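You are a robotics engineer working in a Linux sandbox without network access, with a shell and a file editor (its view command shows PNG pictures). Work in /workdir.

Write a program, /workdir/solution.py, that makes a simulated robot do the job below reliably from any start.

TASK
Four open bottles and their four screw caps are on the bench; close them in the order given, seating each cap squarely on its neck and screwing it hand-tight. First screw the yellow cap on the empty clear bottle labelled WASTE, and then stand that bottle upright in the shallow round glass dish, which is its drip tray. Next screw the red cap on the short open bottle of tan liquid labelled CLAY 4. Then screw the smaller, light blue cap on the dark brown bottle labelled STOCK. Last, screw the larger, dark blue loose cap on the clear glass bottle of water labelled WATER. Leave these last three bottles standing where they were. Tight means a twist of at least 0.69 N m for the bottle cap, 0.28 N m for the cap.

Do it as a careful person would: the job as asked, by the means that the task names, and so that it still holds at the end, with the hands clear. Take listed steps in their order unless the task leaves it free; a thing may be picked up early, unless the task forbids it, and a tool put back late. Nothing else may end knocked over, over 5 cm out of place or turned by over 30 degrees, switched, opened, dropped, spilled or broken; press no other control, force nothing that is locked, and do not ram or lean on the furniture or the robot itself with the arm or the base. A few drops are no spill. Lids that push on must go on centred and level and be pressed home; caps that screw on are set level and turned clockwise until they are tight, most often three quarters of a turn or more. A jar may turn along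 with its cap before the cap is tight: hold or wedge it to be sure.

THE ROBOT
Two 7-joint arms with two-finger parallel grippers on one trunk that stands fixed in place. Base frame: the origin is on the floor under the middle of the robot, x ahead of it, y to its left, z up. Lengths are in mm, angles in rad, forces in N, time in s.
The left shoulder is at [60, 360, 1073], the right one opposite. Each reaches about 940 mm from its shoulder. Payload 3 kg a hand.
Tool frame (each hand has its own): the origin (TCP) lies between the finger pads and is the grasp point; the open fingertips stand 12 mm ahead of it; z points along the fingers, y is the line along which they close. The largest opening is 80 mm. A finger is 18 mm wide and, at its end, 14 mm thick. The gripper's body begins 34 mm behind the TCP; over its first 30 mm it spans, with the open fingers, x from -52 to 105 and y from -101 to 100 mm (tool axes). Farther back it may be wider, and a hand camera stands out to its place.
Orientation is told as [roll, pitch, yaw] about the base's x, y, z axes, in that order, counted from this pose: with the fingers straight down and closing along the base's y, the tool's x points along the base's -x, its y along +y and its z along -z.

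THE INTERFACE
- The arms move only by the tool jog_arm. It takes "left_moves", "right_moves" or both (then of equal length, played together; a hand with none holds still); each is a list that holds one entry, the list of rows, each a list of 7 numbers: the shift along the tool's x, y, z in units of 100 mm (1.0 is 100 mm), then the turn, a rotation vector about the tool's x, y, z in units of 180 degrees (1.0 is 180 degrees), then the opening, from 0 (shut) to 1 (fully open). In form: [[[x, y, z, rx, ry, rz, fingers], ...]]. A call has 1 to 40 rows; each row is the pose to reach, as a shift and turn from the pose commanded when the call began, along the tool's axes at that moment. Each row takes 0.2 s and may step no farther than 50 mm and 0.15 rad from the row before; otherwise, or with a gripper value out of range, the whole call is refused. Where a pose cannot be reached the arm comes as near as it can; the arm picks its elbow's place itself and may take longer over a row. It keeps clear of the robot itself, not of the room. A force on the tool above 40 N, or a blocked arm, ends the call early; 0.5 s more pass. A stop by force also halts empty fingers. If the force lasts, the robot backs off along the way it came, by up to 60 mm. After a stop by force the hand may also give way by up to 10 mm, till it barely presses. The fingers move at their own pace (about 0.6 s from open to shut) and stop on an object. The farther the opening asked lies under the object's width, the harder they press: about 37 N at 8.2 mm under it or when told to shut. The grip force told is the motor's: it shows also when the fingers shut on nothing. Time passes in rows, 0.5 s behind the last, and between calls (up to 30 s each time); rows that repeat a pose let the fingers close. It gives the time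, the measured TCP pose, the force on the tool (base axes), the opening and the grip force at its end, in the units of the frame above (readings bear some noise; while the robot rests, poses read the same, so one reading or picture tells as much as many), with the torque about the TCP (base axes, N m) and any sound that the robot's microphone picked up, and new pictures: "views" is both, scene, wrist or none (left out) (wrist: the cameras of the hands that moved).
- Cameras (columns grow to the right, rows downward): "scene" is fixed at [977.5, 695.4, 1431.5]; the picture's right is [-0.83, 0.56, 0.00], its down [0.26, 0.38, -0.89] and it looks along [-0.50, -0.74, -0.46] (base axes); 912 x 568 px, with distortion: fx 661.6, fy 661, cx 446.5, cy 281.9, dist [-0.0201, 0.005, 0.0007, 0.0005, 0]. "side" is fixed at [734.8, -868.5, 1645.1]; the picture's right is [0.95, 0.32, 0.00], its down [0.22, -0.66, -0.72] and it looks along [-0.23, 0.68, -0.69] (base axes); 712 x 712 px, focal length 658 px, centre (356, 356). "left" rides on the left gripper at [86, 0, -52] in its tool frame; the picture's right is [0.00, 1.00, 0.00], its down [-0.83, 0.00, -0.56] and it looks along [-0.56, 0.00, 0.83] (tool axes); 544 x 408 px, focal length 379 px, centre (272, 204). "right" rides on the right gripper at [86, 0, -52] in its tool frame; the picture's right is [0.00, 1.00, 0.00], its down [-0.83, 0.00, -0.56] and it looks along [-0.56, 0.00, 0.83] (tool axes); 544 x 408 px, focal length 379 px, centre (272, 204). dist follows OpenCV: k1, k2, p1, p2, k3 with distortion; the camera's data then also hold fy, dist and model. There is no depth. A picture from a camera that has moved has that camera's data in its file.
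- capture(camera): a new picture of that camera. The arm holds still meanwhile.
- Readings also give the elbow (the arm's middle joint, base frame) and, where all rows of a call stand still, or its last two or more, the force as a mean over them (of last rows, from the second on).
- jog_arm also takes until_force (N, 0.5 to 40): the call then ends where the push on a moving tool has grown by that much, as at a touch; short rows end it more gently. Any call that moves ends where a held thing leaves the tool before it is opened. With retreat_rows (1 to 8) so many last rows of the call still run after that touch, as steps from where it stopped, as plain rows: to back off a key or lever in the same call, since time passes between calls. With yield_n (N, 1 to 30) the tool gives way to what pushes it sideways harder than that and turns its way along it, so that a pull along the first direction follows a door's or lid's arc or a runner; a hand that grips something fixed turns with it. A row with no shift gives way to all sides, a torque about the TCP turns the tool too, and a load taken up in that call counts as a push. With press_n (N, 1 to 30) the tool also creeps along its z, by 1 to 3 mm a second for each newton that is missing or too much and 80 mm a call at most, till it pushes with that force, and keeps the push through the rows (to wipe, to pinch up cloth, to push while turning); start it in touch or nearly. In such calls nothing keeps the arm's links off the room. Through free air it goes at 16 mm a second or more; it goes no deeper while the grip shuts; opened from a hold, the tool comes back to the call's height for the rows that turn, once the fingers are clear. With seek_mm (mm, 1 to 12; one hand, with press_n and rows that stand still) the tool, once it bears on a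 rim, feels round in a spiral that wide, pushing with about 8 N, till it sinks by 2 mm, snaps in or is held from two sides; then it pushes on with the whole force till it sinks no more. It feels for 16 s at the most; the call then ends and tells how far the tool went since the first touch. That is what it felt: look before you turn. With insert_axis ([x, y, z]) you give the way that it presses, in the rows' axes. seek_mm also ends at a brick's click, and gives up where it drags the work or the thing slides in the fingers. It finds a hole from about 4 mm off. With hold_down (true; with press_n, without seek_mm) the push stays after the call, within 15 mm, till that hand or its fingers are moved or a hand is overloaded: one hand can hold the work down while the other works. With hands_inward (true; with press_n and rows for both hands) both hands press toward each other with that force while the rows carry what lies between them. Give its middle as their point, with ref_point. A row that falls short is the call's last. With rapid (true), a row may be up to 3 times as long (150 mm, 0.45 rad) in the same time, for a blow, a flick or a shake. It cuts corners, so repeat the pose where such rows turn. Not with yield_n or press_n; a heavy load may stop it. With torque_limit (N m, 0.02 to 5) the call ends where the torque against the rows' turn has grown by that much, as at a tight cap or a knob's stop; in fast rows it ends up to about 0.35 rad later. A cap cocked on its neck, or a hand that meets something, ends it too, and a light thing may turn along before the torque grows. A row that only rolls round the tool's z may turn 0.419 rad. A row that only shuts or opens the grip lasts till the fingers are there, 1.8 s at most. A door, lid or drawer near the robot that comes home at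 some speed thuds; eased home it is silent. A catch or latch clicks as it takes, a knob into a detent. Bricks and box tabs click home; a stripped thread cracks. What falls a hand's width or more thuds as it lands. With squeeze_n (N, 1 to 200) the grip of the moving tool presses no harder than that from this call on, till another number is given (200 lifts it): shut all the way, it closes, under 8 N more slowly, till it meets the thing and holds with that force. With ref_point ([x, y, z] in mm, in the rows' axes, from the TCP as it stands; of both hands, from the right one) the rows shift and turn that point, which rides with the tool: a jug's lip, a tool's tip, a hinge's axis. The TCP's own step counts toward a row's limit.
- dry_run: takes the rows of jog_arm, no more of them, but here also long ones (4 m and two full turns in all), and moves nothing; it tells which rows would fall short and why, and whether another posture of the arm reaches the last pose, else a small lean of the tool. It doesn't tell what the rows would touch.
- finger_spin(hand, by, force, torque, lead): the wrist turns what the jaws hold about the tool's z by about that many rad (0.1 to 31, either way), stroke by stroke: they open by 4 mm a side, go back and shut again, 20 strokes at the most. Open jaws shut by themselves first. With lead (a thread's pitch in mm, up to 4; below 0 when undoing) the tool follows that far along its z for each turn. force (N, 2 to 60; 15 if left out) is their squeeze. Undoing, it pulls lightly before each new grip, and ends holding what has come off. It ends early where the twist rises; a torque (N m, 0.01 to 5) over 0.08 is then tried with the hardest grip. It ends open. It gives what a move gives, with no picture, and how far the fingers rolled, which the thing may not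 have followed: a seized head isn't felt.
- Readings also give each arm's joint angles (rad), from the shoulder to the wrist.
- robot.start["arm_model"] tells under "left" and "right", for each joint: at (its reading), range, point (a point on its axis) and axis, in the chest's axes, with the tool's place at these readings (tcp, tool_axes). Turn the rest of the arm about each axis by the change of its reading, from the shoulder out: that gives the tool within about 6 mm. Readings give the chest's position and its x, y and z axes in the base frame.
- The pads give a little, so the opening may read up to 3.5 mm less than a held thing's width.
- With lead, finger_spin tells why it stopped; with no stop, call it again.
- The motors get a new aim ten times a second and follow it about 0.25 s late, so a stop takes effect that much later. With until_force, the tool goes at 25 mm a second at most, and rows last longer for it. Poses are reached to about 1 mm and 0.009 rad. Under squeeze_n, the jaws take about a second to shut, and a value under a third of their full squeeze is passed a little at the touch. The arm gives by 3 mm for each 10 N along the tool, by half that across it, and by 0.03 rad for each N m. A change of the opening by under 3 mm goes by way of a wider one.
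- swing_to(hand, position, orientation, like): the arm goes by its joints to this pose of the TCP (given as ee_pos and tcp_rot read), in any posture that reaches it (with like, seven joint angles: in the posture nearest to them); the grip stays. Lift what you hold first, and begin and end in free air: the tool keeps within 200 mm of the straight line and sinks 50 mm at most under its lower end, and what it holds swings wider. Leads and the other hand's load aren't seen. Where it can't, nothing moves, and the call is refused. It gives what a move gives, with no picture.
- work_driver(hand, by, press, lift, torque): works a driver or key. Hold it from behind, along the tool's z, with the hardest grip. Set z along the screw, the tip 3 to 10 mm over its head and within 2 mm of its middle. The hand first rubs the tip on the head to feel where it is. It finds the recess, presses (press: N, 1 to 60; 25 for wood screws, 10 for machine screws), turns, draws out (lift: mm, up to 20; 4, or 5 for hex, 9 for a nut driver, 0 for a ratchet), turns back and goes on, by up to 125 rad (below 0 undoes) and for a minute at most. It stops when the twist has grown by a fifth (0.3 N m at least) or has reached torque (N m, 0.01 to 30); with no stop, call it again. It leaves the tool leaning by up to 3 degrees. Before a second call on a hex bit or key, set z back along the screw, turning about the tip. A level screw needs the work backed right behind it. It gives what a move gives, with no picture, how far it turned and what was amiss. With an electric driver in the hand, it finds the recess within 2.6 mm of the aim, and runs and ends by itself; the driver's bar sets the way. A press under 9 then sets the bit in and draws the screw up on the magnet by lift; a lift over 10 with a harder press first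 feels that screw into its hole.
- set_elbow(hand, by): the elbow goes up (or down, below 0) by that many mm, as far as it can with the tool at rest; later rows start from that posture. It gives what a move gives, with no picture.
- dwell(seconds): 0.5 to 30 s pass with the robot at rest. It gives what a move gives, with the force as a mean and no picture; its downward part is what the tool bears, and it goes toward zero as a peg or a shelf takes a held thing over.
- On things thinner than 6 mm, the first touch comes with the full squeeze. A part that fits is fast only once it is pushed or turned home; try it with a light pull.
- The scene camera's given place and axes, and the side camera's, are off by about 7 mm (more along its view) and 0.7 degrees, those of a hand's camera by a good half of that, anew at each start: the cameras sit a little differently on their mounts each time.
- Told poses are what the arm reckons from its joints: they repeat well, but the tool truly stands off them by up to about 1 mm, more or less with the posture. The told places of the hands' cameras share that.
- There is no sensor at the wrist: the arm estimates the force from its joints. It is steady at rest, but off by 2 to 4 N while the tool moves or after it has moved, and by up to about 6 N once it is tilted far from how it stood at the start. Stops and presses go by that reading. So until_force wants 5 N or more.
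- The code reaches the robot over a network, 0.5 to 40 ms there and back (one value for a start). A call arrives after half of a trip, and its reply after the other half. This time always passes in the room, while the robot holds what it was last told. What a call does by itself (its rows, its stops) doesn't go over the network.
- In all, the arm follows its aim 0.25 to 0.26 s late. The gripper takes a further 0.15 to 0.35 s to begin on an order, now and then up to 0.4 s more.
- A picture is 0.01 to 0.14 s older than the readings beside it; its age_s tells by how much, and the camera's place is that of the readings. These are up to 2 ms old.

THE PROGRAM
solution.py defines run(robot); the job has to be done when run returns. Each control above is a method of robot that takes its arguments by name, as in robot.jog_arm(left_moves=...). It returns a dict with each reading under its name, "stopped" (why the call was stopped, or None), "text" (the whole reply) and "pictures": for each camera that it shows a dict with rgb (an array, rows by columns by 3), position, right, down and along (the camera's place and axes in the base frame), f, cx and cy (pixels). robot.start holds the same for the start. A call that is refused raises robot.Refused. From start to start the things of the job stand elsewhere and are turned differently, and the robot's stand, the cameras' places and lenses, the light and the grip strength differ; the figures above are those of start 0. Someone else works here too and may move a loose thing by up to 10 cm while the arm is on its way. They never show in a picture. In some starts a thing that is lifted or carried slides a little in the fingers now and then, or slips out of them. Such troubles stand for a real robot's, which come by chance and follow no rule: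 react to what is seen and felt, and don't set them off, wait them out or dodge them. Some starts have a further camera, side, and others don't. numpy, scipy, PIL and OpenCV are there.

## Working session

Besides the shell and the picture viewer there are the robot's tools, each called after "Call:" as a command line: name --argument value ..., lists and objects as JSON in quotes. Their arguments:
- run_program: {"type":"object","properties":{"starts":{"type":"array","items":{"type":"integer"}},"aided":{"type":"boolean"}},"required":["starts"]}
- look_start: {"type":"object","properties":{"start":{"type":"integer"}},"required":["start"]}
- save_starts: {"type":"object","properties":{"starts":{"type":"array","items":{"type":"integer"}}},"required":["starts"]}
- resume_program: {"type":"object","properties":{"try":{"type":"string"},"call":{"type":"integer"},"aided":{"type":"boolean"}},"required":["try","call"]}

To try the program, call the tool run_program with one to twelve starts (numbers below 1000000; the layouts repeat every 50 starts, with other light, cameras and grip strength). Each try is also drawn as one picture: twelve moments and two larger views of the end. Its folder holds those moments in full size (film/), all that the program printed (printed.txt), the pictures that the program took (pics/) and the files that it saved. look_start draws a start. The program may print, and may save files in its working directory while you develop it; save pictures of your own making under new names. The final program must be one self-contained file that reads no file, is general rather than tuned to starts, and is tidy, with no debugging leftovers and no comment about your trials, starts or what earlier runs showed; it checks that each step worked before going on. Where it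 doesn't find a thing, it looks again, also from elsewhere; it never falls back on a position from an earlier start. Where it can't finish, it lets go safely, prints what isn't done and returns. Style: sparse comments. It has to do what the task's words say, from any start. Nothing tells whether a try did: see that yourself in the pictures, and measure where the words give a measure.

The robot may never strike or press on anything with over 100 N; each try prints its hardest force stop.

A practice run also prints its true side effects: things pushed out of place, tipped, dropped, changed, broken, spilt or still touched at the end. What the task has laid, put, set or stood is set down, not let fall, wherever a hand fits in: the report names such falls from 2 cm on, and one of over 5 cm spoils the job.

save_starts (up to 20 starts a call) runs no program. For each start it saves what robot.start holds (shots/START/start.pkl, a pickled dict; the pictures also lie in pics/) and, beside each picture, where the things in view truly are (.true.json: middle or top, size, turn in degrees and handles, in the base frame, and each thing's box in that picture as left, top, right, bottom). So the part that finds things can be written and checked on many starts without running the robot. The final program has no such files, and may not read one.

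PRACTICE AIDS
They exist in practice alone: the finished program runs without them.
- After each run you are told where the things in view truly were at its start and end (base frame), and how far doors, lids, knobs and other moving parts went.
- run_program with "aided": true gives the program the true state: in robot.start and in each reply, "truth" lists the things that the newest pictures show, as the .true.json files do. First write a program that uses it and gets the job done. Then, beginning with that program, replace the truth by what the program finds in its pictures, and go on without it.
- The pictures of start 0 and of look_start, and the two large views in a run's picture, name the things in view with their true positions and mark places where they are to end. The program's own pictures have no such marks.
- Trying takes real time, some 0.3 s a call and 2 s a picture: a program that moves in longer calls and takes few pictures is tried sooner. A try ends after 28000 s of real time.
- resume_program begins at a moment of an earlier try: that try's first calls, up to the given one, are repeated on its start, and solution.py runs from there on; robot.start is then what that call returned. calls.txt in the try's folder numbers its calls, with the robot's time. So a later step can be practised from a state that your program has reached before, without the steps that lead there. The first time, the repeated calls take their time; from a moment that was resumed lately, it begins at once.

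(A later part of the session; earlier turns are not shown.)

```bash
cd /workdir && cat src/p2_kin.py src/p3_plan.py
```

```text
def twist_between(a, b, axis):
    return np.arctan2(dot(np.cross(a, b), axis), dot(a, b) - dot(a, axis) * dot(b, axis))


class Chain:
    """Kinematics of one arm, from the model that the robot tells."""

    def __init__(self, model, start):
        chest = np.array(start['chest axes']).T
        origin = np.array(start['chest position'])
        self.at = np.array(model['at'])
        self.lo, self.hi = np.array(model['range']).T
        self.point = np.array(model['point']) @ chest.T + origin
        self.axis = unit(np.array(model['axis']) @ chest.T)
        self.tcp = chest @ model['tcp'] + origin
        self.tool = chest @ np.array(model['tool_axes']).T
        P, A = self.point, self.axis
        self.shoulder = P[0]
        upper, fore = P[3] - P[0], P[4] - P[3]
        self.upper, self.fore = np.linalg.norm(upper), np.linalg.norm(fore)
        self.upper_skew = math.acos(abs(unit(upper) @ A[2]))
        self.fore_skew = math.acos(abs(unit(fore) @ A[4]))
        self.wrist = self.tool.T @ (P[5] - self.tcp)
        self.a6, self.a7 = self.tool.T @ A[5], self.tool.T @ A[6]
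        self.sign = np.sign([upper @ A[2], np.cross(upper, fore) @ A[3], fore @ A[4]])
        self.zero = self.at - self.twists(list(A), self.tool[:, 0])

    @staticmethod
    def twists(axes, tool_x):
        a = [np.array([0.0, 1.0, 0.0])] + axes + [tool_x]
        return np.stack([twist_between(a[i], a[i + 2], a[i + 1]) for i in range(7)], -1)

    def forward(self, q):
        R, t, points, axes = np.eye(3), np.zeros(3), [], []
        for p, a, d in zip(self.point, self.axis, np.asarray(q) - self.at):
            points.append(R @ p + t)
            axes.append(R @ a)
            turn = Rot.from_rotvec(a * d).as_matrix()
            t = t + R @ (p - turn @ p)
            R = R @ turn
        return R @ self.tcp + t, R @ self.tool, np.array(points), np.array(axes)

    def postures(self, p, R, n=60):
        """All sampled joint solutions for a tool pose, each with its margin to the limits."""
        q7 = np.linspace(self.lo[6], self.hi[6], n)
        back = Rot.from_rotvec(np.outer(self.at[6] - q7, self.a7))
        wrist = p + back.apply(self.wrist) @ R.T
        a6 = back.apply(self.a6) @ R.T
        line = wrist - self.shoulder
        d = np.linalg.norm(line, axis=1)
        line = line / d[:, None]
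        at_wrist = np.arccos(np.clip((d * d + self.fore ** 2 - self.upper ** 2) / (2 * d * self.fore), -1, 1))
        at_shoulder = np.arccos(np.clip((d * d + self.upper ** 2 - self.fore ** 2) / (2 * d * self.upper), -1, 1))
        e1 = unit(line - dot(line, a6)[:, None] * a6)
        e2 = np.cross(a6, e1)
        c = np.cos(at_wrist + self.fore_skew) / np.maximum(dot(line, e1), 1e-6)
        ok = np.tile((c < 1) & (d < self.upper + self.fore), 2)
        s = np.sqrt(np.maximum(1 - c * c, 0))
        a5 = np.concatenate([c[:, None] * e1 + k * s[:, None] * e2 for k in (1, -1)])[ok]
        line, a6 = np.tile(line, (2, 1))[ok], np.tile(a6, (2, 1))[ok]
        lean = np.tile(at_shoulder + self.upper_skew, 2)[ok, None]
        side = -unit(a5 - dot(a5, line)[:, None] * line)
        a3 = np.cos(lean) * line + np.sin(lean) * side
        a4 = np.cross(side, line)
        a1 = np.broadcast_to(self.axis[0], a3.shape)
        a7 = np.broadcast_to(R @ self.a7, a3.shape)
        a2 = unit(np.cross(a1, a3))
        s3, s4, s5 = self.sign
        q = np.concatenate([self.twists([a1, k * a2, s3 * a3, s4 * a4, s5 * a5, a6, a7], R[:, 0]) for k in (1, -1)])
        mid = (self.lo + self.hi) / 2
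        q = mid + wrap(q + self.zero - mid)
        margin = np.minimum(q - self.lo, self.hi - q).min(1) if len(q) else np.zeros(0)
        return q[margin > 0], margin[margin > 0]

    def balls(self, q):
        """Spheres (centres, radii) that cover the elbow, the upper arm, the forearm and the wrist."""
        tcp, tool, points, axes = self.forward(q)
        elbow, wrist = points[3], points[4]
        start = wrist - dot(wrist - elbow, axes[4]) * axes[4]
        centres = [elbow, (elbow + self.shoulder) / 2, *np.linspace(start, wrist, 5)[1:],
                   wrist + 70 * axes[5], wrist - 70 * axes[5], tcp - 215 * tool[:, 2], tcp - 150 * tool[:, 2]]
        return np.array(centres), np.array([95, 75, 75, 75, 75, 60, 55, 55, 58, 50])


def box_points(x, y, z, pitch=8):
    axes = [np.linspace(a, b, int((b - a) / pitch) + 2) for a, b in (x, y, z)]
    points = np.stack(np.meshgrid(*axes, indexing='ij'), -1)
    shell = np.ones(points.shape[:3], bool)
    shell[1:-1, 1:-1, 1:-1] = False
    return points[shell]


CAMERA_AXES = np.array([[0.83, 0, 0.56], [0, 1, 0], [-0.56, 0, 0.83]])
PALM = np.concatenate([
    box_points((-20, 20), (-102, 102), (-55, -34)),
    box_points((-26, 26), (-104, 104), (-125, -55), 13),
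    box_points((-33, 33), (-93, 93), (-152, -112), 14),
    box_points((-52, -28), (-17, 17), (-82, -45), 5),
    box_points((-13, 13), (-13, 13), (-13, 13), 4) @ CAMERA_AXES + [94, 0, -65],
    np.linspace((30, 0, -88), (80, 0, -68), 8),
    [(45 * math.cos(a), 45 * math.sin(a), z) for a in np.arange(0, 6.28, 0.314) for z in range(-260, -109, 15)]])
FINGER = np.concatenate([box_points((-9.5, 9.5), (0, 15), (-7, 12)), box_points((-10, 10), (4, 22), (-20, -7)),
                         box_points((-11, 11), (10, 27), (-34, -20))])

OPEN = 80.0
BITE = 7.0
FIRST_TURN = math.radians(120)
HOLD_SHORT = 5.0
YAW_STEP = math.radians(10)
TILTS = np.radians([0, -10, 10, -20, 20, -28, 28])
TUMBLE = np.radians([-35, 55])
WRIST_REACH = (215.0, 703.0)

Stroke = namedtuple('Stroke', 'arm tilt first last')
Hold = namedtuple('Hold', 'arm azimuth height standoff posture')
Route = namedtuple('Route', 'arm tilt offset lift path')


def hand_points(tcp, tool, opening=OPEN):
    finger = FINGER + [0, opening / 2, 0]
    return tcp + np.concatenate([PALM, finger, finger * [1, -1, 1]]) @ tool.T


def from_above(yaw, tilt=0.0):
    return Rot.from_euler('xyz', [0, tilt, yaw]).as_matrix() @ TOOL_DOWN


def from_side(azimuth):
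    ahead = np.r_[heading(azimuth), 0]
    return np.stack([UP, np.cross(ahead, UP), ahead], 1)


def hold_pose(xy, hold, back=HOLD_SHORT, height=None):
    return above(xy - back * heading(hold.azimuth), height or hold.height), from_side(hold.azimuth)


def hold_way(xy, hold):
    """The poses of a holding hand: high up, where it sees the bottle, down beside it, round it."""
    stations = [(90, 300), (90, 220), (hold.standoff, 205), (hold.standoff, 130), (hold.standoff, hold.height)]
    return [hold_pose(xy, hold, *station) for station in stations] + [hold_pose(xy, hold)]


def longest_run(flags):
    edges = np.flatnonzero(np.diff(np.r_[0, np.asarray(flags, int), 0])).reshape(-1, 2)
    return max(edges, key=lambda run: run[1] - run[0], default=(0, 0))


class Planner:
    """Chooses grips, holds and routes that keep clear of the things and of the bench's other gear."""

    def __init__(self, arms, bench):
        self.arms, self.bench = arms, bench
        self.obstacles, self.tried = [], []

    def without(self, things, *left_out):
        self.obstacles = [t for t in things if t.name not in [x.name for x in left_out]]
        return self

    def gaps(self, points):
        gap = points[:, 2] - BENCH - self.bench.height[self.bench.grid.index(points)]
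        for thing in self.obstacles:
            radial = np.hypot(points[:, 0] - thing.xy[0], points[:, 1] - thing.xy[1])
            for radius, top in thing.cylinders():
                gap = np.minimum(gap, np.maximum(radial - radius, points[:, 2] - BENCH - top))
        return gap

    def clear(self, tcp, tool, opening=OPEN, margin=3.5):
        return self.gaps(hand_points(tcp, tool, opening)).min() >= margin

    def stroke(self, arm, xy, height, tilt, hold=None):
        """The longest clockwise sweep of a hand that grips from above."""
        yaws = arm.bearing(xy) + arm.yaw_offsets()
        tcp = above(xy, height)
        if hold:
            other = cKDTree(hand_points(*hold_pose(xy, hold)))
            centres, radii = hold.arm.chain.balls(hold.posture[-1])

        def free(yaw):
            tool = from_above(yaw, tilt)
            if not (arm.reaches(tcp, tool) and arm.reaches(tcp + 45 * UP, tool, 8) and self.clear(tcp, tool, 72)):
                return False
            if not hold:
                return True
            posture = arm.natural(tcp, tool)
            if posture is None or other.query(hand_points(tcp, tool), distance_upper_bound=9)[0].min() < 8:
                return False
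            own, sizes = arm.chain.balls(posture)
            return (np.linalg.norm(own[:, None] - centres, axis=2) - sizes[:, None] - radii).min() > 25

        start, end = longest_run([free(yaw) for yaw in yaws])
        return Stroke(arm, tilt, yaws[end - 1], yaws[start]) if end > start else None

    def best_stroke(self, arms, xy, height, hold=None, least=0.6):
        best, best_worth = None, -math.inf
        for tilt in TILTS:
            if best_worth >= 2.0 - 4 * abs(tilt):
                break
            for arm in arms:
                stroke = self.stroke(arm, xy, height, tilt, hold)
                if stroke and stroke.first - stroke.last >= least:
                    worth = min(stroke.first - stroke.last, 2.0) - 4 * abs(tilt)
                    if worth > best_worth:
                        best, best_worth = stroke, worth
        return best

    def grip_yaw(self, arm, thing, tilt):
        """The handiest yaw for taking a thing from above, or None."""
        tcp = above(thing.xy, thing.top - BITE)
        worth = {}
        for offset in arm.yaw_offsets():
            yaw = arm.bearing(thing.xy) + offset
            tool = from_above(yaw, tilt)
            if arm.reaches(tcp, tool) and arm.reaches(above(thing.xy, 160), tool, 8):
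                points = hand_points(tcp, tool, 72)
                gaps = self.gaps(points)
                if gaps.min() >= 3.5:
                    worth[yaw] = gaps[gaps < points[:, 2] - BENCH].min(initial=20) - abs(offset)
        return max(worth, key=worth.get, default=None)

    def capping(self, cap, bottle, things):
        """The yaw for taking a cap and the stroke for starting it on the bottle, or None."""
        height = bottle.kind.height
        for tilt in TILTS:
            for arm in sorted(self.arms, key=lambda arm: max(arm.range_to(cap.xy), arm.range_to(bottle.xy))):
                yaw = self.without(things, cap).grip_yaw(arm, cap, tilt)
                stroke = yaw is not None and self.without(things, cap, bottle).stroke(arm, bottle.xy, height, tilt)
                if stroke and stroke.first - stroke.last > 0.8:
                    first = max(arm.bearing(bottle.xy) + FIRST_TURN / 2, stroke.last + FIRST_TURN)
                    return yaw, stroke._replace(first=min(first, stroke.first))
        return None

    def holds(self, arm, xy):
        """Level grips round a bottle's body, the roomiest first."""
        found = []
        for azimuth in arm.bearing(xy) + np.radians(np.arange(-100, 101, 8)):
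            if any(distance(xy, place) < 30 and abs(azimuth - angle) < 0.2 for place, angle in self.tried):
                continue
            for height in (58.0, 68.0):
                hold = Hold(arm, azimuth, height, 0, None)
                tcp, tool = hold_pose(xy, hold)
                if distance(tcp - 207 * tool[:, 2], arm.chain.shoulder) > WRIST_REACH[1]:
                    break
                room = []
                for back in (HOLD_SHORT, 22, 40, 58):
                    points = hand_points(*hold_pose(xy, hold, back))
                    gaps = self.gaps(points)
                    if gaps.min() < 4.5:
                        break
                    room.append(gaps[gaps < points[:, 2] - BENCH].min(initial=25))
                    hold = hold._replace(standoff=back)
                if len(room) < 2:
                    continue
                postures, margin = self.hold_postures(xy, hold)
                if margin > 0.15:
                    worth = min(room) / 25 + hold.standoff / 58 + 2 * min(margin, 0.5)
                    found.append((worth, hold._replace(posture=postures)))
                break
        return [hold for _, hold in sorted(found, key=lambda pair: -pair[0])]

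    def hold_postures(self, xy, hold):
        """Joint angles on the way down and in, and their least margin to the limits."""
        chain, other = hold.arm.chain, next(arm for arm in self.arms if arm is not hold.arm)
        options = [chain.postures(*pose, 120) for pose in hold_way(xy, hold)]
        best = (None, 0.0)
        if not all(len(q) for q, _ in options):
            return best
        for q, margin in sorted(zip(*options[-1]), key=lambda pair: abs(pair[0][2]))[:8]:
            postures = [q]
            for others, margins in options[-2::-1]:
                steps = np.linalg.norm(others - postures[0], axis=1)
                k = steps.argmin()
                margin = min(margin, margins[k]) if steps[k] < 0.7 else 0
                postures.insert(0, others[k])
            margin = min(margin, q[3] - 0.6, q[5]) - 0.1 * abs(q[2])
            if margin > best[1]:
                centres, radii = chain.balls(q)
                apart = min(other.range_to(centre) - radius for centre, radius in zip(centres, radii)) > 130
                if apart and centres[0, 2] > BENCH + 200 and (self.gaps(centres) - radii)[:-2].min() > 12:
                    best = (postures, margin)
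        return best

    def tightening(self, bottle, xy):
        """A hold for one hand and a stroke for the other, with the bottle at xy."""
        height = bottle.top - BITE
        for turner in sorted(self.arms, key=lambda arm: arm.range_to(xy)):
            holder = next(arm for arm in self.arms if arm is not turner)
            if turner.range_to(xy) > 890:
                continue
            for hold in self.holds(holder, xy)[:4]:
                stroke = self.best_stroke([turner], xy, height, hold)
                if stroke:
                    return hold, stroke
        return None

    def room(self, thing, lift=0.0):
        """For each cell, the gap round a thing whose foot is there at this height."""
        grid = self.bench.grid
        gap = grid.cell * ndimage.distance_transform_edt(self.bench.top & (self.bench.height <= max(lift - 8, 0)))
        gap -= grid.cell / 2
        for other in self.obstacles:
            if other.top > lift - 8:
                gap = np.minimum(gap, np.linalg.norm(grid.xy - other.xy, axis=2) - other.kind.radius)
        return gap - thing.kind.radius

    def spots(self, thing, near, spacing=2):
        """Roomy places on the bare bench, nearest first."""
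        grid = self.bench.grid
        places = grid.xy[::spacing, ::spacing][self.room(thing)[::spacing, ::spacing] > 25]
        return places[np.argsort(np.linalg.norm(places - near, axis=1))]

    def path(self, start, goal, room, risky=False):
        """A short way through the cells with room, which prefers wide gaps and shuns risky cells."""
        grid = self.bench.grid
        toll = np.where(room > 4, 1 + (np.maximum(32 - room, 0) / 9) ** 2 + 4 * risky, math.inf)
        first, last = (tuple(int(i) for i in grid.index(np.asarray(p))) for p in (start, goal))
        for i, j in (first, last):
            patch = toll[i - 1:i + 2, j - 1:j + 2]
            patch[:] = np.minimum(patch, 30)
        queue, came = [(0.0, first, None)], {}
        while queue and last not in came:
            cost, cell, parent = heapq.heappop(queue)
            if cell in came:
                continue
            came[cell] = parent
            for di, dj in ((1, 0), (0, 1), (-1, 0), (0, -1), (1, 1), (1, -1), (-1, 1), (-1, -1)):
                to = (cell[0] + di, cell[1] + dj)
                if to not in came and 0 <= to[0] < grid.shape[0] and 0 <= to[1] < grid.shape[1] and toll[to] < 99:
                    heapq.heappush(queue, (cost + math.hypot(di, dj) * toll[to], to, cell))
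        if last not in came:
            return None
        cells = [last]
        while came[cells[-1]]:
            cells.append(came[cells[-1]])
        path = np.array([start] + [grid.xy[c] for c in cells[-2:0:-1]] + [goal])
        for _ in range(3):
            path[1:-1] = (path[:-2] + 2 * path[1:-1] + path[2:]) / 4
        return path

    def route(self, thing, goal, arms, least_lift=10.0):
        """How one of the arms can carry a thing to the goal, as low and as upright as may be."""
        height = thing.top - BITE
        width = 2 * thing.cylinders()[-1][0]
        for lift in (least_lift, 42.0, 160.0):
            room = self.room(thing, lift)
            for tilt in TILTS:
                for arm in arms:
                    ranges = np.linalg.norm(self.bench.grid.xy - arm.chain.shoulder[:2], axis=2)
                    ends = [arm.range_to(thing.xy), arm.range_to(goal)]
                    path = None
                    for offset in sorted(arm.yaw_offsets(), key=abs):
                        poses = [(above(xy, height), from_above(arm.bearing(xy) + offset, tilt))
                                 for xy in (thing.xy, goal)]
                        if not all(arm.reaches(p, R) and arm.reaches(p + max(lift, 45) * UP, R, 8)
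                                   and self.clear(p, R, 72) for p, R in poses):
                            continue
                        if path is None:
                            span = (ranges < max(*ends, 740) + 5) & (ranges > min(*ends, 430) - 5)
                            path = self.path(thing.xy, goal, np.where(span, room, 0), self.room(thing) < 0)
                        if path is None:
                            break
                        if all(self.clear(above(xy, height + lift), from_above(arm.bearing(xy) + offset, tilt), width)
                               for xy in path):
                            return Route(arm, tilt, offset, lift, path)
        return None

    def ferry(self, arm, goal, yaw, height):
        """Poses that bring the cap in the hand to the goal over bare bench, no higher than need be."""
        cap = arm.load
        _, _, level, offset, tilt = arm.station()
        path = self.path(arm.tcp[:2], goal, np.maximum(self.room(cap) - 15, 5))
        turn = yaw - arm.bearing(goal) - offset
        shares = np.linspace(0, 1, len(path) + int(abs(turn) / 0.2))
        path = np.transpose([np.interp(shares, np.linspace(0, 1, len(path)), part) for part in path.T])
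        rim = box_points((-28, 28), (-28, 28), (-27, -26))
        level, stops = level + 22, []
        for xy, offset in zip(path, offset + turn * shares):
            while level < max(height, 195):
                tcp, tool = above(xy, level), from_above(arm.bearing(xy) + offset, tilt)
                if self.clear(tcp, tool, arm.width, 14) and self.gaps(tcp + rim).min() > 14:
                    break
                level += 10
            stops.append((xy, offset, level))
        stops.append((goal, offset, height))
        return [arm.within_reach(arm.bearing(xy), arm.range_to(xy), pair[1][2], offset, tilt)
                for pair in zip(stops, stops[1:]) for xy, offset, _ in pair]

    def fallen_grip(self, tcp, axis):
        """Arm, yaw and tilt for taking a cap across its axis, or None."""
        for tilt in np.r_[TILTS, -0.6, 0.7]:
            for arm in sorted(self.arms, key=lambda arm: arm.range_to(tcp)):
                offsets = arm.yaw_offsets()
                if abs(axis[2]) < 0.99:
                    first = (math.atan2(axis[1], axis[0]) - arm.bearing(tcp) - offsets[0]) % math.pi
                    offsets = np.arange(offsets[0] + first, offsets[-1], math.pi)
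                for yaw in arm.bearing(tcp) + np.array(sorted(offsets, key=abs)):
                    if arm.reaches(tcp + 100 * UP, from_above(yaw, tilt)) and self.clear(tcp, from_above(yaw, tilt)):
                        return arm, yaw, tilt
        return None

    def tumbling_spot(self, arm, cap):
        """A place and a yaw at which the hand can tilt through a right angle close to the bench."""
        for xy in self.spots(cap, cap.xy):
            for yaw in arm.bearing(xy) + arm.yaw_offsets()[3:-2:2]:
                poses = [(above(xy, 24), from_above(yaw, tilt)) for tilt in np.linspace(*TUMBLE, 5)]
                if all(arm.reaches(p + 40 * UP, R) and self.clear(p, R) for p, R in poses):
                    if all(arm.at_ease(p, R) for p, R in poses):
                        return xy, yaw
        return None
```

```bash
cd /workdir && cat src/p4_arm.py src/p5_scene.py
```

```text
CRUISE = 235.0
LOOKOUT = 390.0
PITCH = 4.0
SPRING = 0.3


class Trouble(Exception):
    """A step did not go as it should."""


def euler_angles(tool):
    R = tool @ TOOL_DOWN
    if abs(R[2, 0]) > 0.99999:
        return [0.0, -math.copysign(math.pi / 2, R[2, 0]), math.atan2(-R[0, 1], R[1, 1])]
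    return Rot.from_matrix(R).as_euler('xyz').tolist()


class Arm:
    """Moves one arm. readings is shared by both arms; aim is the pose last commanded."""

    def __init__(self, robot, name, readings):
        self.robot, self.name, self.readings = robot, name, readings
        self.side = 1 if name == 'left' else -1
        self.chain = Chain(robot.start['arm_model'][name], robot.start)
        self.mount = np.zeros(6)
        self.aim = self.tcp, self.tool
        self.opening = OPEN
        self.load = self.load_offset = self.load_axis = self.load_width = None

    def read(self, key):
        return np.array(self.readings[f'{self.name}_{key}'], float)

    @property
    def tcp(self):
        return self.read('ee_pos')

    @property
    def tool(self):
        return Rot.from_euler('xyz', self.read('tcp_rot')).as_matrix() @ TOOL_DOWN

    @property
    def width(self):
        return float(self.read('gripper_width'))

    def twist(self, xy):
        """The torque on the hand about the upright axis through xy."""
        return float(self.read('moment')[2] + np.cross(self.tcp - above(xy, 0), self.read('ft_force'))[2] / 1000)

    def bearing(self, xy):
        return math.atan2(xy[1] - self.chain.shoulder[1], xy[0] - self.chain.shoulder[0])

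    def range_to(self, xy):
        return distance(xy, self.chain.shoulder)

    def polar(self, bearing, reach):
        return self.chain.shoulder[:2] + reach * heading(bearing)

    def yaw_offsets(self):
        """The yaws, counted from the bearing, that the wrist allows."""
        return np.sort(self.side * YAW_STEP * np.arange(-20, 11))

    def reaches(self, tcp, tool, extra=0.0):
        line = tcp - 207 * tool[:, 2] - self.chain.shoulder
        along = line @ tool[:, 2]
        wrist = math.hypot(along, np.linalg.norm(line - along * tool[:, 2]) - 88)
        return WRIST_REACH[0] < wrist < WRIST_REACH[1] + extra

    def natural(self, tcp, tool):
        q, _ = self.chain.postures(tcp, tool, 240)
        return q[np.argmin(q[:, 2] ** 2 + 0.3 * q[:, 4] ** 2 + 0.1 * q[:, 0] ** 2)] if len(q) else None

    def at_ease(self, tcp, tool):
        q = self.natural(tcp, tool)
        return q is not None and abs(q[2]) < 0.8 and np.minimum(q - self.chain.lo, self.chain.hi - q).min() > 0.25

    def jog(self, poses, **options):
        origin, axes = self.aim
        rows = [np.r_[(p - origin) @ axes / 100, Rot.from_matrix(axes.T @ R).as_rotvec() / math.pi,
                      self.opening / OPEN].tolist() for p, R in poses]
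        reply = self.robot.jog_arm(**{f'{self.name}_moves': [rows]}, **options)
        self.readings.update(reply)
        self.aim = (self.tcp, self.tool) if reply['stopped'] else poses[-1]
        if self.load:
            self.track_load('left the tool' in (reply['stopped'] or ''))
        return reply

    def track_load(self, gone):
        thing, foot = self.load, self.tcp + self.tool @ self.load_offset
        thing.xy, thing.foot = foot[:2], foot[2] - BENCH
        if gone or self.width < self.load_width - 7:
            self.load, thing.foot = None, 0.0
            raise Trouble(f'the {thing.name} slipped out of the fingers')

    def attach(self, thing, axis=UP):
        self.load, self.load_axis, self.load_width = thing, axis @ self.tool, self.width
        self.load_offset = (above(thing.xy, thing.foot) - self.tcp) @ self.tool

    def level_tilt(self):
        """The hand's tilt at which its load is upright."""
        return math.atan2(self.load_axis[0], -self.load_axis[2])

    def follow(self, way, step=45.0, turn=0.145, rest=0, **options):
        """Goes through the poses in straight lines; tells whether it was stopped."""
        places, tools = (np.array(part) for part in zip(self.aim, *way))
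        spins = Rot.from_matrix(tools[:-1].transpose(0, 2, 1) @ tools[1:]).as_rotvec()
        shifts = np.diff(places, axis=0)
        rows = np.maximum(np.linalg.norm(shifts, axis=1) / step, np.linalg.norm(spins, axis=1) / turn)
        clock = np.r_[0, np.cumsum(rows + 1e-6)]
        poses = []
        for t in np.interp(np.linspace(0, clock[-1], max(1, math.ceil(clock[-1] - 0.02)) + 1)[1:], clock,
                           np.arange(len(clock))):
            k = min(int(t), len(way) - 1)
            poses.append((places[k] + (t - k) * shifts[k], tools[k] @ Rot.from_rotvec((t - k) * spins[k]).as_matrix()))
        poses += poses[-1:] * rest
        while poses:
            turned = [Rot.from_matrix(self.aim[1].T @ R).magnitude() > 2.9 for _, R in poses[:40]]
            count = (turned + [True]).index(True)
            if self.jog(poses[:count], **options)['stopped']:
                return True
            poses = poses[count:]
        return False

    def go(self, way, **options):
        """A move through free air, which has to arrive."""
        stopped = self.follow(way, **options)
        askew = Rot.from_matrix(self.tool.T @ self.aim[1]).magnitude()
        if stopped or np.linalg.norm(self.tcp - self.aim[0]) > 12 or askew > 0.1:
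            self.aim = self.tcp, self.tool
            raise Trouble(f'the {self.name} hand did not get through')
        if np.linalg.norm(self.tcp - self.aim[0]) > 1.8 or askew > 0.015:
            self.aim = self.tcp, self.tool
            self.follow(way[-1:], **options)

    def shifted(self, shift):
        return [(self.aim[0] + shift, self.aim[1])]

    def touch_down(self, depth, force=6.0):
        """Lowers the hand gently; tells whether it met something."""
        return self.follow(self.shifted(-depth * UP), step=2.0, until_force=force)

    def land(self, level):
        """Lowers the load till it stands; tells whether it does so at this level."""
        if self.load.foot > level + 22:
            self.follow(self.shifted((level + 18 - self.load.foot) * UP), until_force=8)
        for _ in range(2):
            touched = self.touch_down(self.load.foot - level + 7)
            if not touched or self.load.foot < level + 2.5:
                return touched
        return False

    def within_reach(self, bearing, reach, height, offset, tilt):
        tool = from_above(bearing + offset, tilt)
        while reach > 500 and not self.reaches(above(self.polar(bearing, reach), height), tool, 9):
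            reach -= 1
        return above(self.polar(bearing, reach), height), tool

    def station(self):
        """The aim as bearing, reach, height, yaw from the bearing, and tilt."""
        p, R = self.aim
        bearing, wrist = self.bearing(p), self.side * self.read('joint angles')[6]
        offset = wrist + wrap(math.atan2(-R[0, 1], R[1, 1]) - bearing - wrist)
        return np.array([bearing, self.range_to(p), p[2] - BENCH, offset, math.asin(R[2, 0])])

    def sweep(self, first, last):
        count = math.ceil(max(np.linalg.norm((last - first)[:3] * [first[1], 1, 1]) / 33,
                              math.hypot(last[0] + last[3] - first[0] - first[3], last[4] - first[4]) / 0.13, 0.1))
        return [self.within_reach(*station) for station in np.linspace(first, last, count + 1)[1:]]

    def climb(self, height, xy=None, **options):
        """Goes straight up or down, as far as the arm's reach allows that."""
        first = self.station()
        if xy is not None:
            first[3] += first[0] - self.bearing(xy)
            first[:2] = self.bearing(xy), self.range_to(xy)
        self.go([self.within_reach(*first)] + self.sweep(first, np.r_[first[:2], height, first[3:]]), **options)

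    def travel(self, xy, height, yaw, tilt):
        """Goes up, over all that stands on the bench, and down to a pose above it."""
        first = self.station()
        last = np.array([self.bearing(xy), self.range_to(xy), height, yaw - self.bearing(xy), tilt])
        if np.abs((last - first) * [500, 1, 1, 100, 100]).max() < 2:
            return
        stations = [first] + [np.r_[end[:2], CRUISE, end[3:]] for end in (first, last) if end[2] < CRUISE] + [last]
        self.go([pose for pair in zip(stations, stations[1:]) for pose in self.sweep(*pair)])

    def lean(self, tilt):
        first = self.station()
        self.go(self.sweep(first, np.r_[first[:4], tilt]), turn=0.1)

    def swing(self, pose, posture):
        self.readings.update(self.robot.swing_to(hand=self.name, position=pose[0].tolist(),
                                                 orientation=euler_angles(pose[1]), like=posture.tolist()))
        self.aim = self.tcp, self.tool
        if np.linalg.norm(self.tcp - pose[0]) > 12:
            raise Trouble(f'the {self.name} arm did not swing round')

    def escape(self, xy, height, yaw, tilt):
        """Gets out of a posture in which rows fall short: up by single rows, then by the joints."""
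        for _ in range(10):
            self.aim = self.tcp, self.tool
            if self.tcp[2] < BENCH + CRUISE + 40:
                inward = -25 * heading(self.bearing(self.tcp)) * (self.tcp[2] > BENCH + 185)
                self.follow(self.shifted(np.r_[inward, 35.0]))
        pose = above(xy, height), from_above(yaw, tilt)
        self.swing(pose, self.natural(*pose))

    def screw(self, xy, angle, turn=0.14, pitch=PITCH, **options):
        """Turns clockwise about the upright axis through xy, sinking with the thread."""
        origin, axes = self.aim
        lever, way = self.tcp - above(xy, 0), []
        for a in np.linspace(0, angle, math.ceil(abs(angle) / turn) + 1)[1:]:
            spin = Rot.from_rotvec(-a * UP).as_matrix()
            way.append((origin + spin @ lever - lever - pitch * a / (2 * math.pi) * UP, spin @ axes))
        return self.follow(way, turn=turn, **options)

    def open(self, opening=OPEN):
        self.load, self.opening = None, opening
        if self.width < opening - 3:
            self.jog([self.aim])

    def shut(self, width, squeeze=200.0):
        """Shuts the fingers on something that should be this wide."""
        self.opening = 0.0
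        self.jog([self.aim], squeeze_n=squeeze)
        if abs(self.width - width) > 5:
            self.jog([self.aim] * 5)
        if abs(self.width - width) > 5:
            raise Trouble(f'the {self.name} fingers shut to {self.width:.0f} mm, not {width:.0f} mm')

    def look(self):
        picture = self.jog([self.aim] * 2, views='wrist')['pictures'][self.name]
        return View(picture, self.mount, self.tcp, self.tool, self.width)


SURE = 0.45


class Scene:
    """Finds the things of the job with the hands' cameras and keeps their places up to date."""

    def __init__(self, arms):
        self.arms = arms
        self.named = {name: Thing(name) for name in KINDS}
        self.things = []
        self.bench = Bench()

    def centre(self):
        return np.mean([thing.xy for thing in self.things] or [(680.0, 0.0)], 0)

    def rest_pose(self, arm):
        x, y = self.centre()
        bearing = math.atan2(y, x) + arm.side * 0.55
        return arm.polar(bearing, 430), LOOKOUT, bearing, 0.0

    def parked(self, arm):
        return np.linalg.norm(arm.tcp - above(*self.rest_pose(arm)[:2])) < 60

    def park(self, arm):
        try:
            if not self.parked(arm):
                arm.travel(*self.rest_pose(arm))
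        except Trouble:
            arm.escape(*self.rest_pose(arm))

    def make_way(self, arm):
        for other in self.arms:
            if other is not arm:
                self.park(other)

    def overlook(self, xy, variant=0):
        """A picture of the bench round xy; each variant is taken from elsewhere."""
        arms = sorted(self.arms, key=lambda arm: max(arm.range_to(xy), 780) + self.parked(arm))
        arm = arms[variant // 3 % 2] if arms[1].range_to(xy) < 850 else arms[0]
        offset = -arm.side * (0.0, 1.5, -1.5, 3.0)[variant % 4]
        back = 135 * heading(arm.bearing(xy) + offset)
        bearing, reach = arm.bearing(xy - back), np.clip(arm.range_to(xy - back), 340, 680)
        self.make_way(arm)
        arm.travel(arm.polar(bearing, reach), LOOKOUT - (50 if variant else 0), bearing + offset, 0.12)
        return arm.look()

    def reachable(self, xy):
        return min(arm.range_to(xy) for arm in self.arms) < 880

    def discover(self, names, views, least):
        for name in names:
            thing = self.named[name]
            if thing not in self.things:
                xy, score = find(thing, views, self.things, self.reachable)
                if score > least:
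                    thing.xy = xy
                    self.things.append(thing)

    def survey(self):
        """Looks over the bench, outward from what has been found, till all things are known."""
        mounts = [arm.mount for arm in self.arms]
        places = [np.array([x, y], float) for x in range(80, 881, 200) for y in range(-875, 876, 175)]
        places = [xy for xy in places if 400 < min(arm.range_to(xy) for arm in self.arms) < 850]
        batch, views = [np.array([680.0, y]) for y in (420, 240, 60, -60, -240, -440)], []
        for lap in range(7):
            fresh = [self.overlook(xy, lap // 4) for xy in batch]
            views += fresh
            self.things = []
            self.discover([name for name in KINDS if 'cap' in name], views, 0.2)
            calibrate(self.things, views, mounts)
            self.things = []
            self.discover(KINDS, views, SURE)
            for view in fresh[::-1]:
                self.discover(KINDS, [view], 0.6)
            refine(self.things, views, self.things, (3, 2), mounts)
            if len(self.things) == len(KINDS):
                return self.study(views)
            places.sort(key=lambda xy: distance(xy, self.centre()) + 300 * min(
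                sum(v.lookup(v.blocked, v.project(above(xy, 0)), 1) == 0 for v in views), 2))
            batch, places = sorted(places[:4], key=lambda xy: xy[1]), places[4:]
        raise Trouble('not found: ' + ', '.join(name for name in KINDS if self.named[name] not in self.things))

    def study(self, views):
        """Close looks from behind and from the side calibrate the cameras and map the bench."""
        close = []
        for arm in self.arms[::-1]:
            ranked = sorted(self.things, key=lambda t: 2 * arm.range_to(t.xy) - sum(a.range_to(t.xy) for a in self.arms))
            self.make_way(arm)
            for k, thing in enumerate(ranked[:5]):
                offset, height = ((1.5, 195), (3.1, 280), (3.1, 195), (2.6, 280), (3.4, 240))[k]
                arm.travel(thing.xy, height, arm.bearing(thing.xy) - arm.side * offset, 0.0)
                close.append(arm.look())
        calibrate(self.things, views + close, [arm.mount for arm in self.arms])
        self.bench.learn(views + close, self.things)

    def confirm(self, thing, view, cover=0.3, span=6):
        """Tells whether a view shows a thing about where it is thought to be, and corrects that place."""
        twin = thing.at(thing.xy)
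        snap(twin, [view], self.things, span)
        refine([twin], [view], self.things, (4, 3, 2))
        covered, score = belief(twin, [view], self.things)
        if covered < cover or score < SURE:
            return False
        thing.xy = twin.xy
        return True

    def gauge(self, arm, view):
        """Measures how the cap sits in the fingers."""
        cap = arm.load
        middle = above(cap.xy, cap.foot + cap.kind.height / 2)
        fits = [fit_cap(cap, middle - slide * UP, UP, [view], [0 * view.blocked]) for slide in range(0, 16, 3)]
        match, middle, axis = max(fits, key=lambda fit: fit[0])
        if match > 0.2:
            foot = middle - cap.kind.height / 2 * axis
            cap.xy, cap.foot = foot[:2], foot[2] - BENCH
            arm.attach(cap, axis if axis[2] < math.cos(0.1) else UP)
        if match <= 0.2 or axis[2] < math.cos(0.1) or arm.tcp[2] - BENCH > cap.top + 3:
            raise Trouble(f'the {cap.name} has slid in the fingers')

    def review(self, *places, span=330.0):
        """Checks the things round these places, and finds those again that have moved."""
        held = [arm.load for arm in self.arms]
        due = [t for t in self.things if t not in held and min(distance(t.xy, xy) for xy in places) < span]
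        due.sort(key=lambda thing: -distance(thing.xy, places[0]))
        looks = dict.fromkeys(due, 0)
        while due:
            sought = due[0]
            if looks[sought] > 8:
                raise Trouble(f'the {sought.name} is nowhere to be seen')
            group = np.array([t.xy for t in due if distance(t.xy, sought.xy) < (1 if looks[sought] else 330)])
            aside = 200 * heading(looks[sought] * math.pi / 2) * (looks[sought] > 4)
            view = self.overlook((group.min(0) + group.max(0)) / 2 + aside, max(looks[sought] - 1, 0))
            looks[sought] += 1
            due = [thing for thing in due if not self.confirm(thing, view, 0.5)]
            due = [thing for thing in due if not self.trace(thing, view, 150 if looks[thing] < 3 else 600)]
            if not due:
                self.bench.learn([view], self.things)

    def trace(self, thing, view, span):
        xy, score = find(thing, [view], self.things, lambda xy: distance(xy, thing.xy) < span and self.reachable(xy))
        if score > 0.6:
            thing.xy = xy
        return score > 0.6
```

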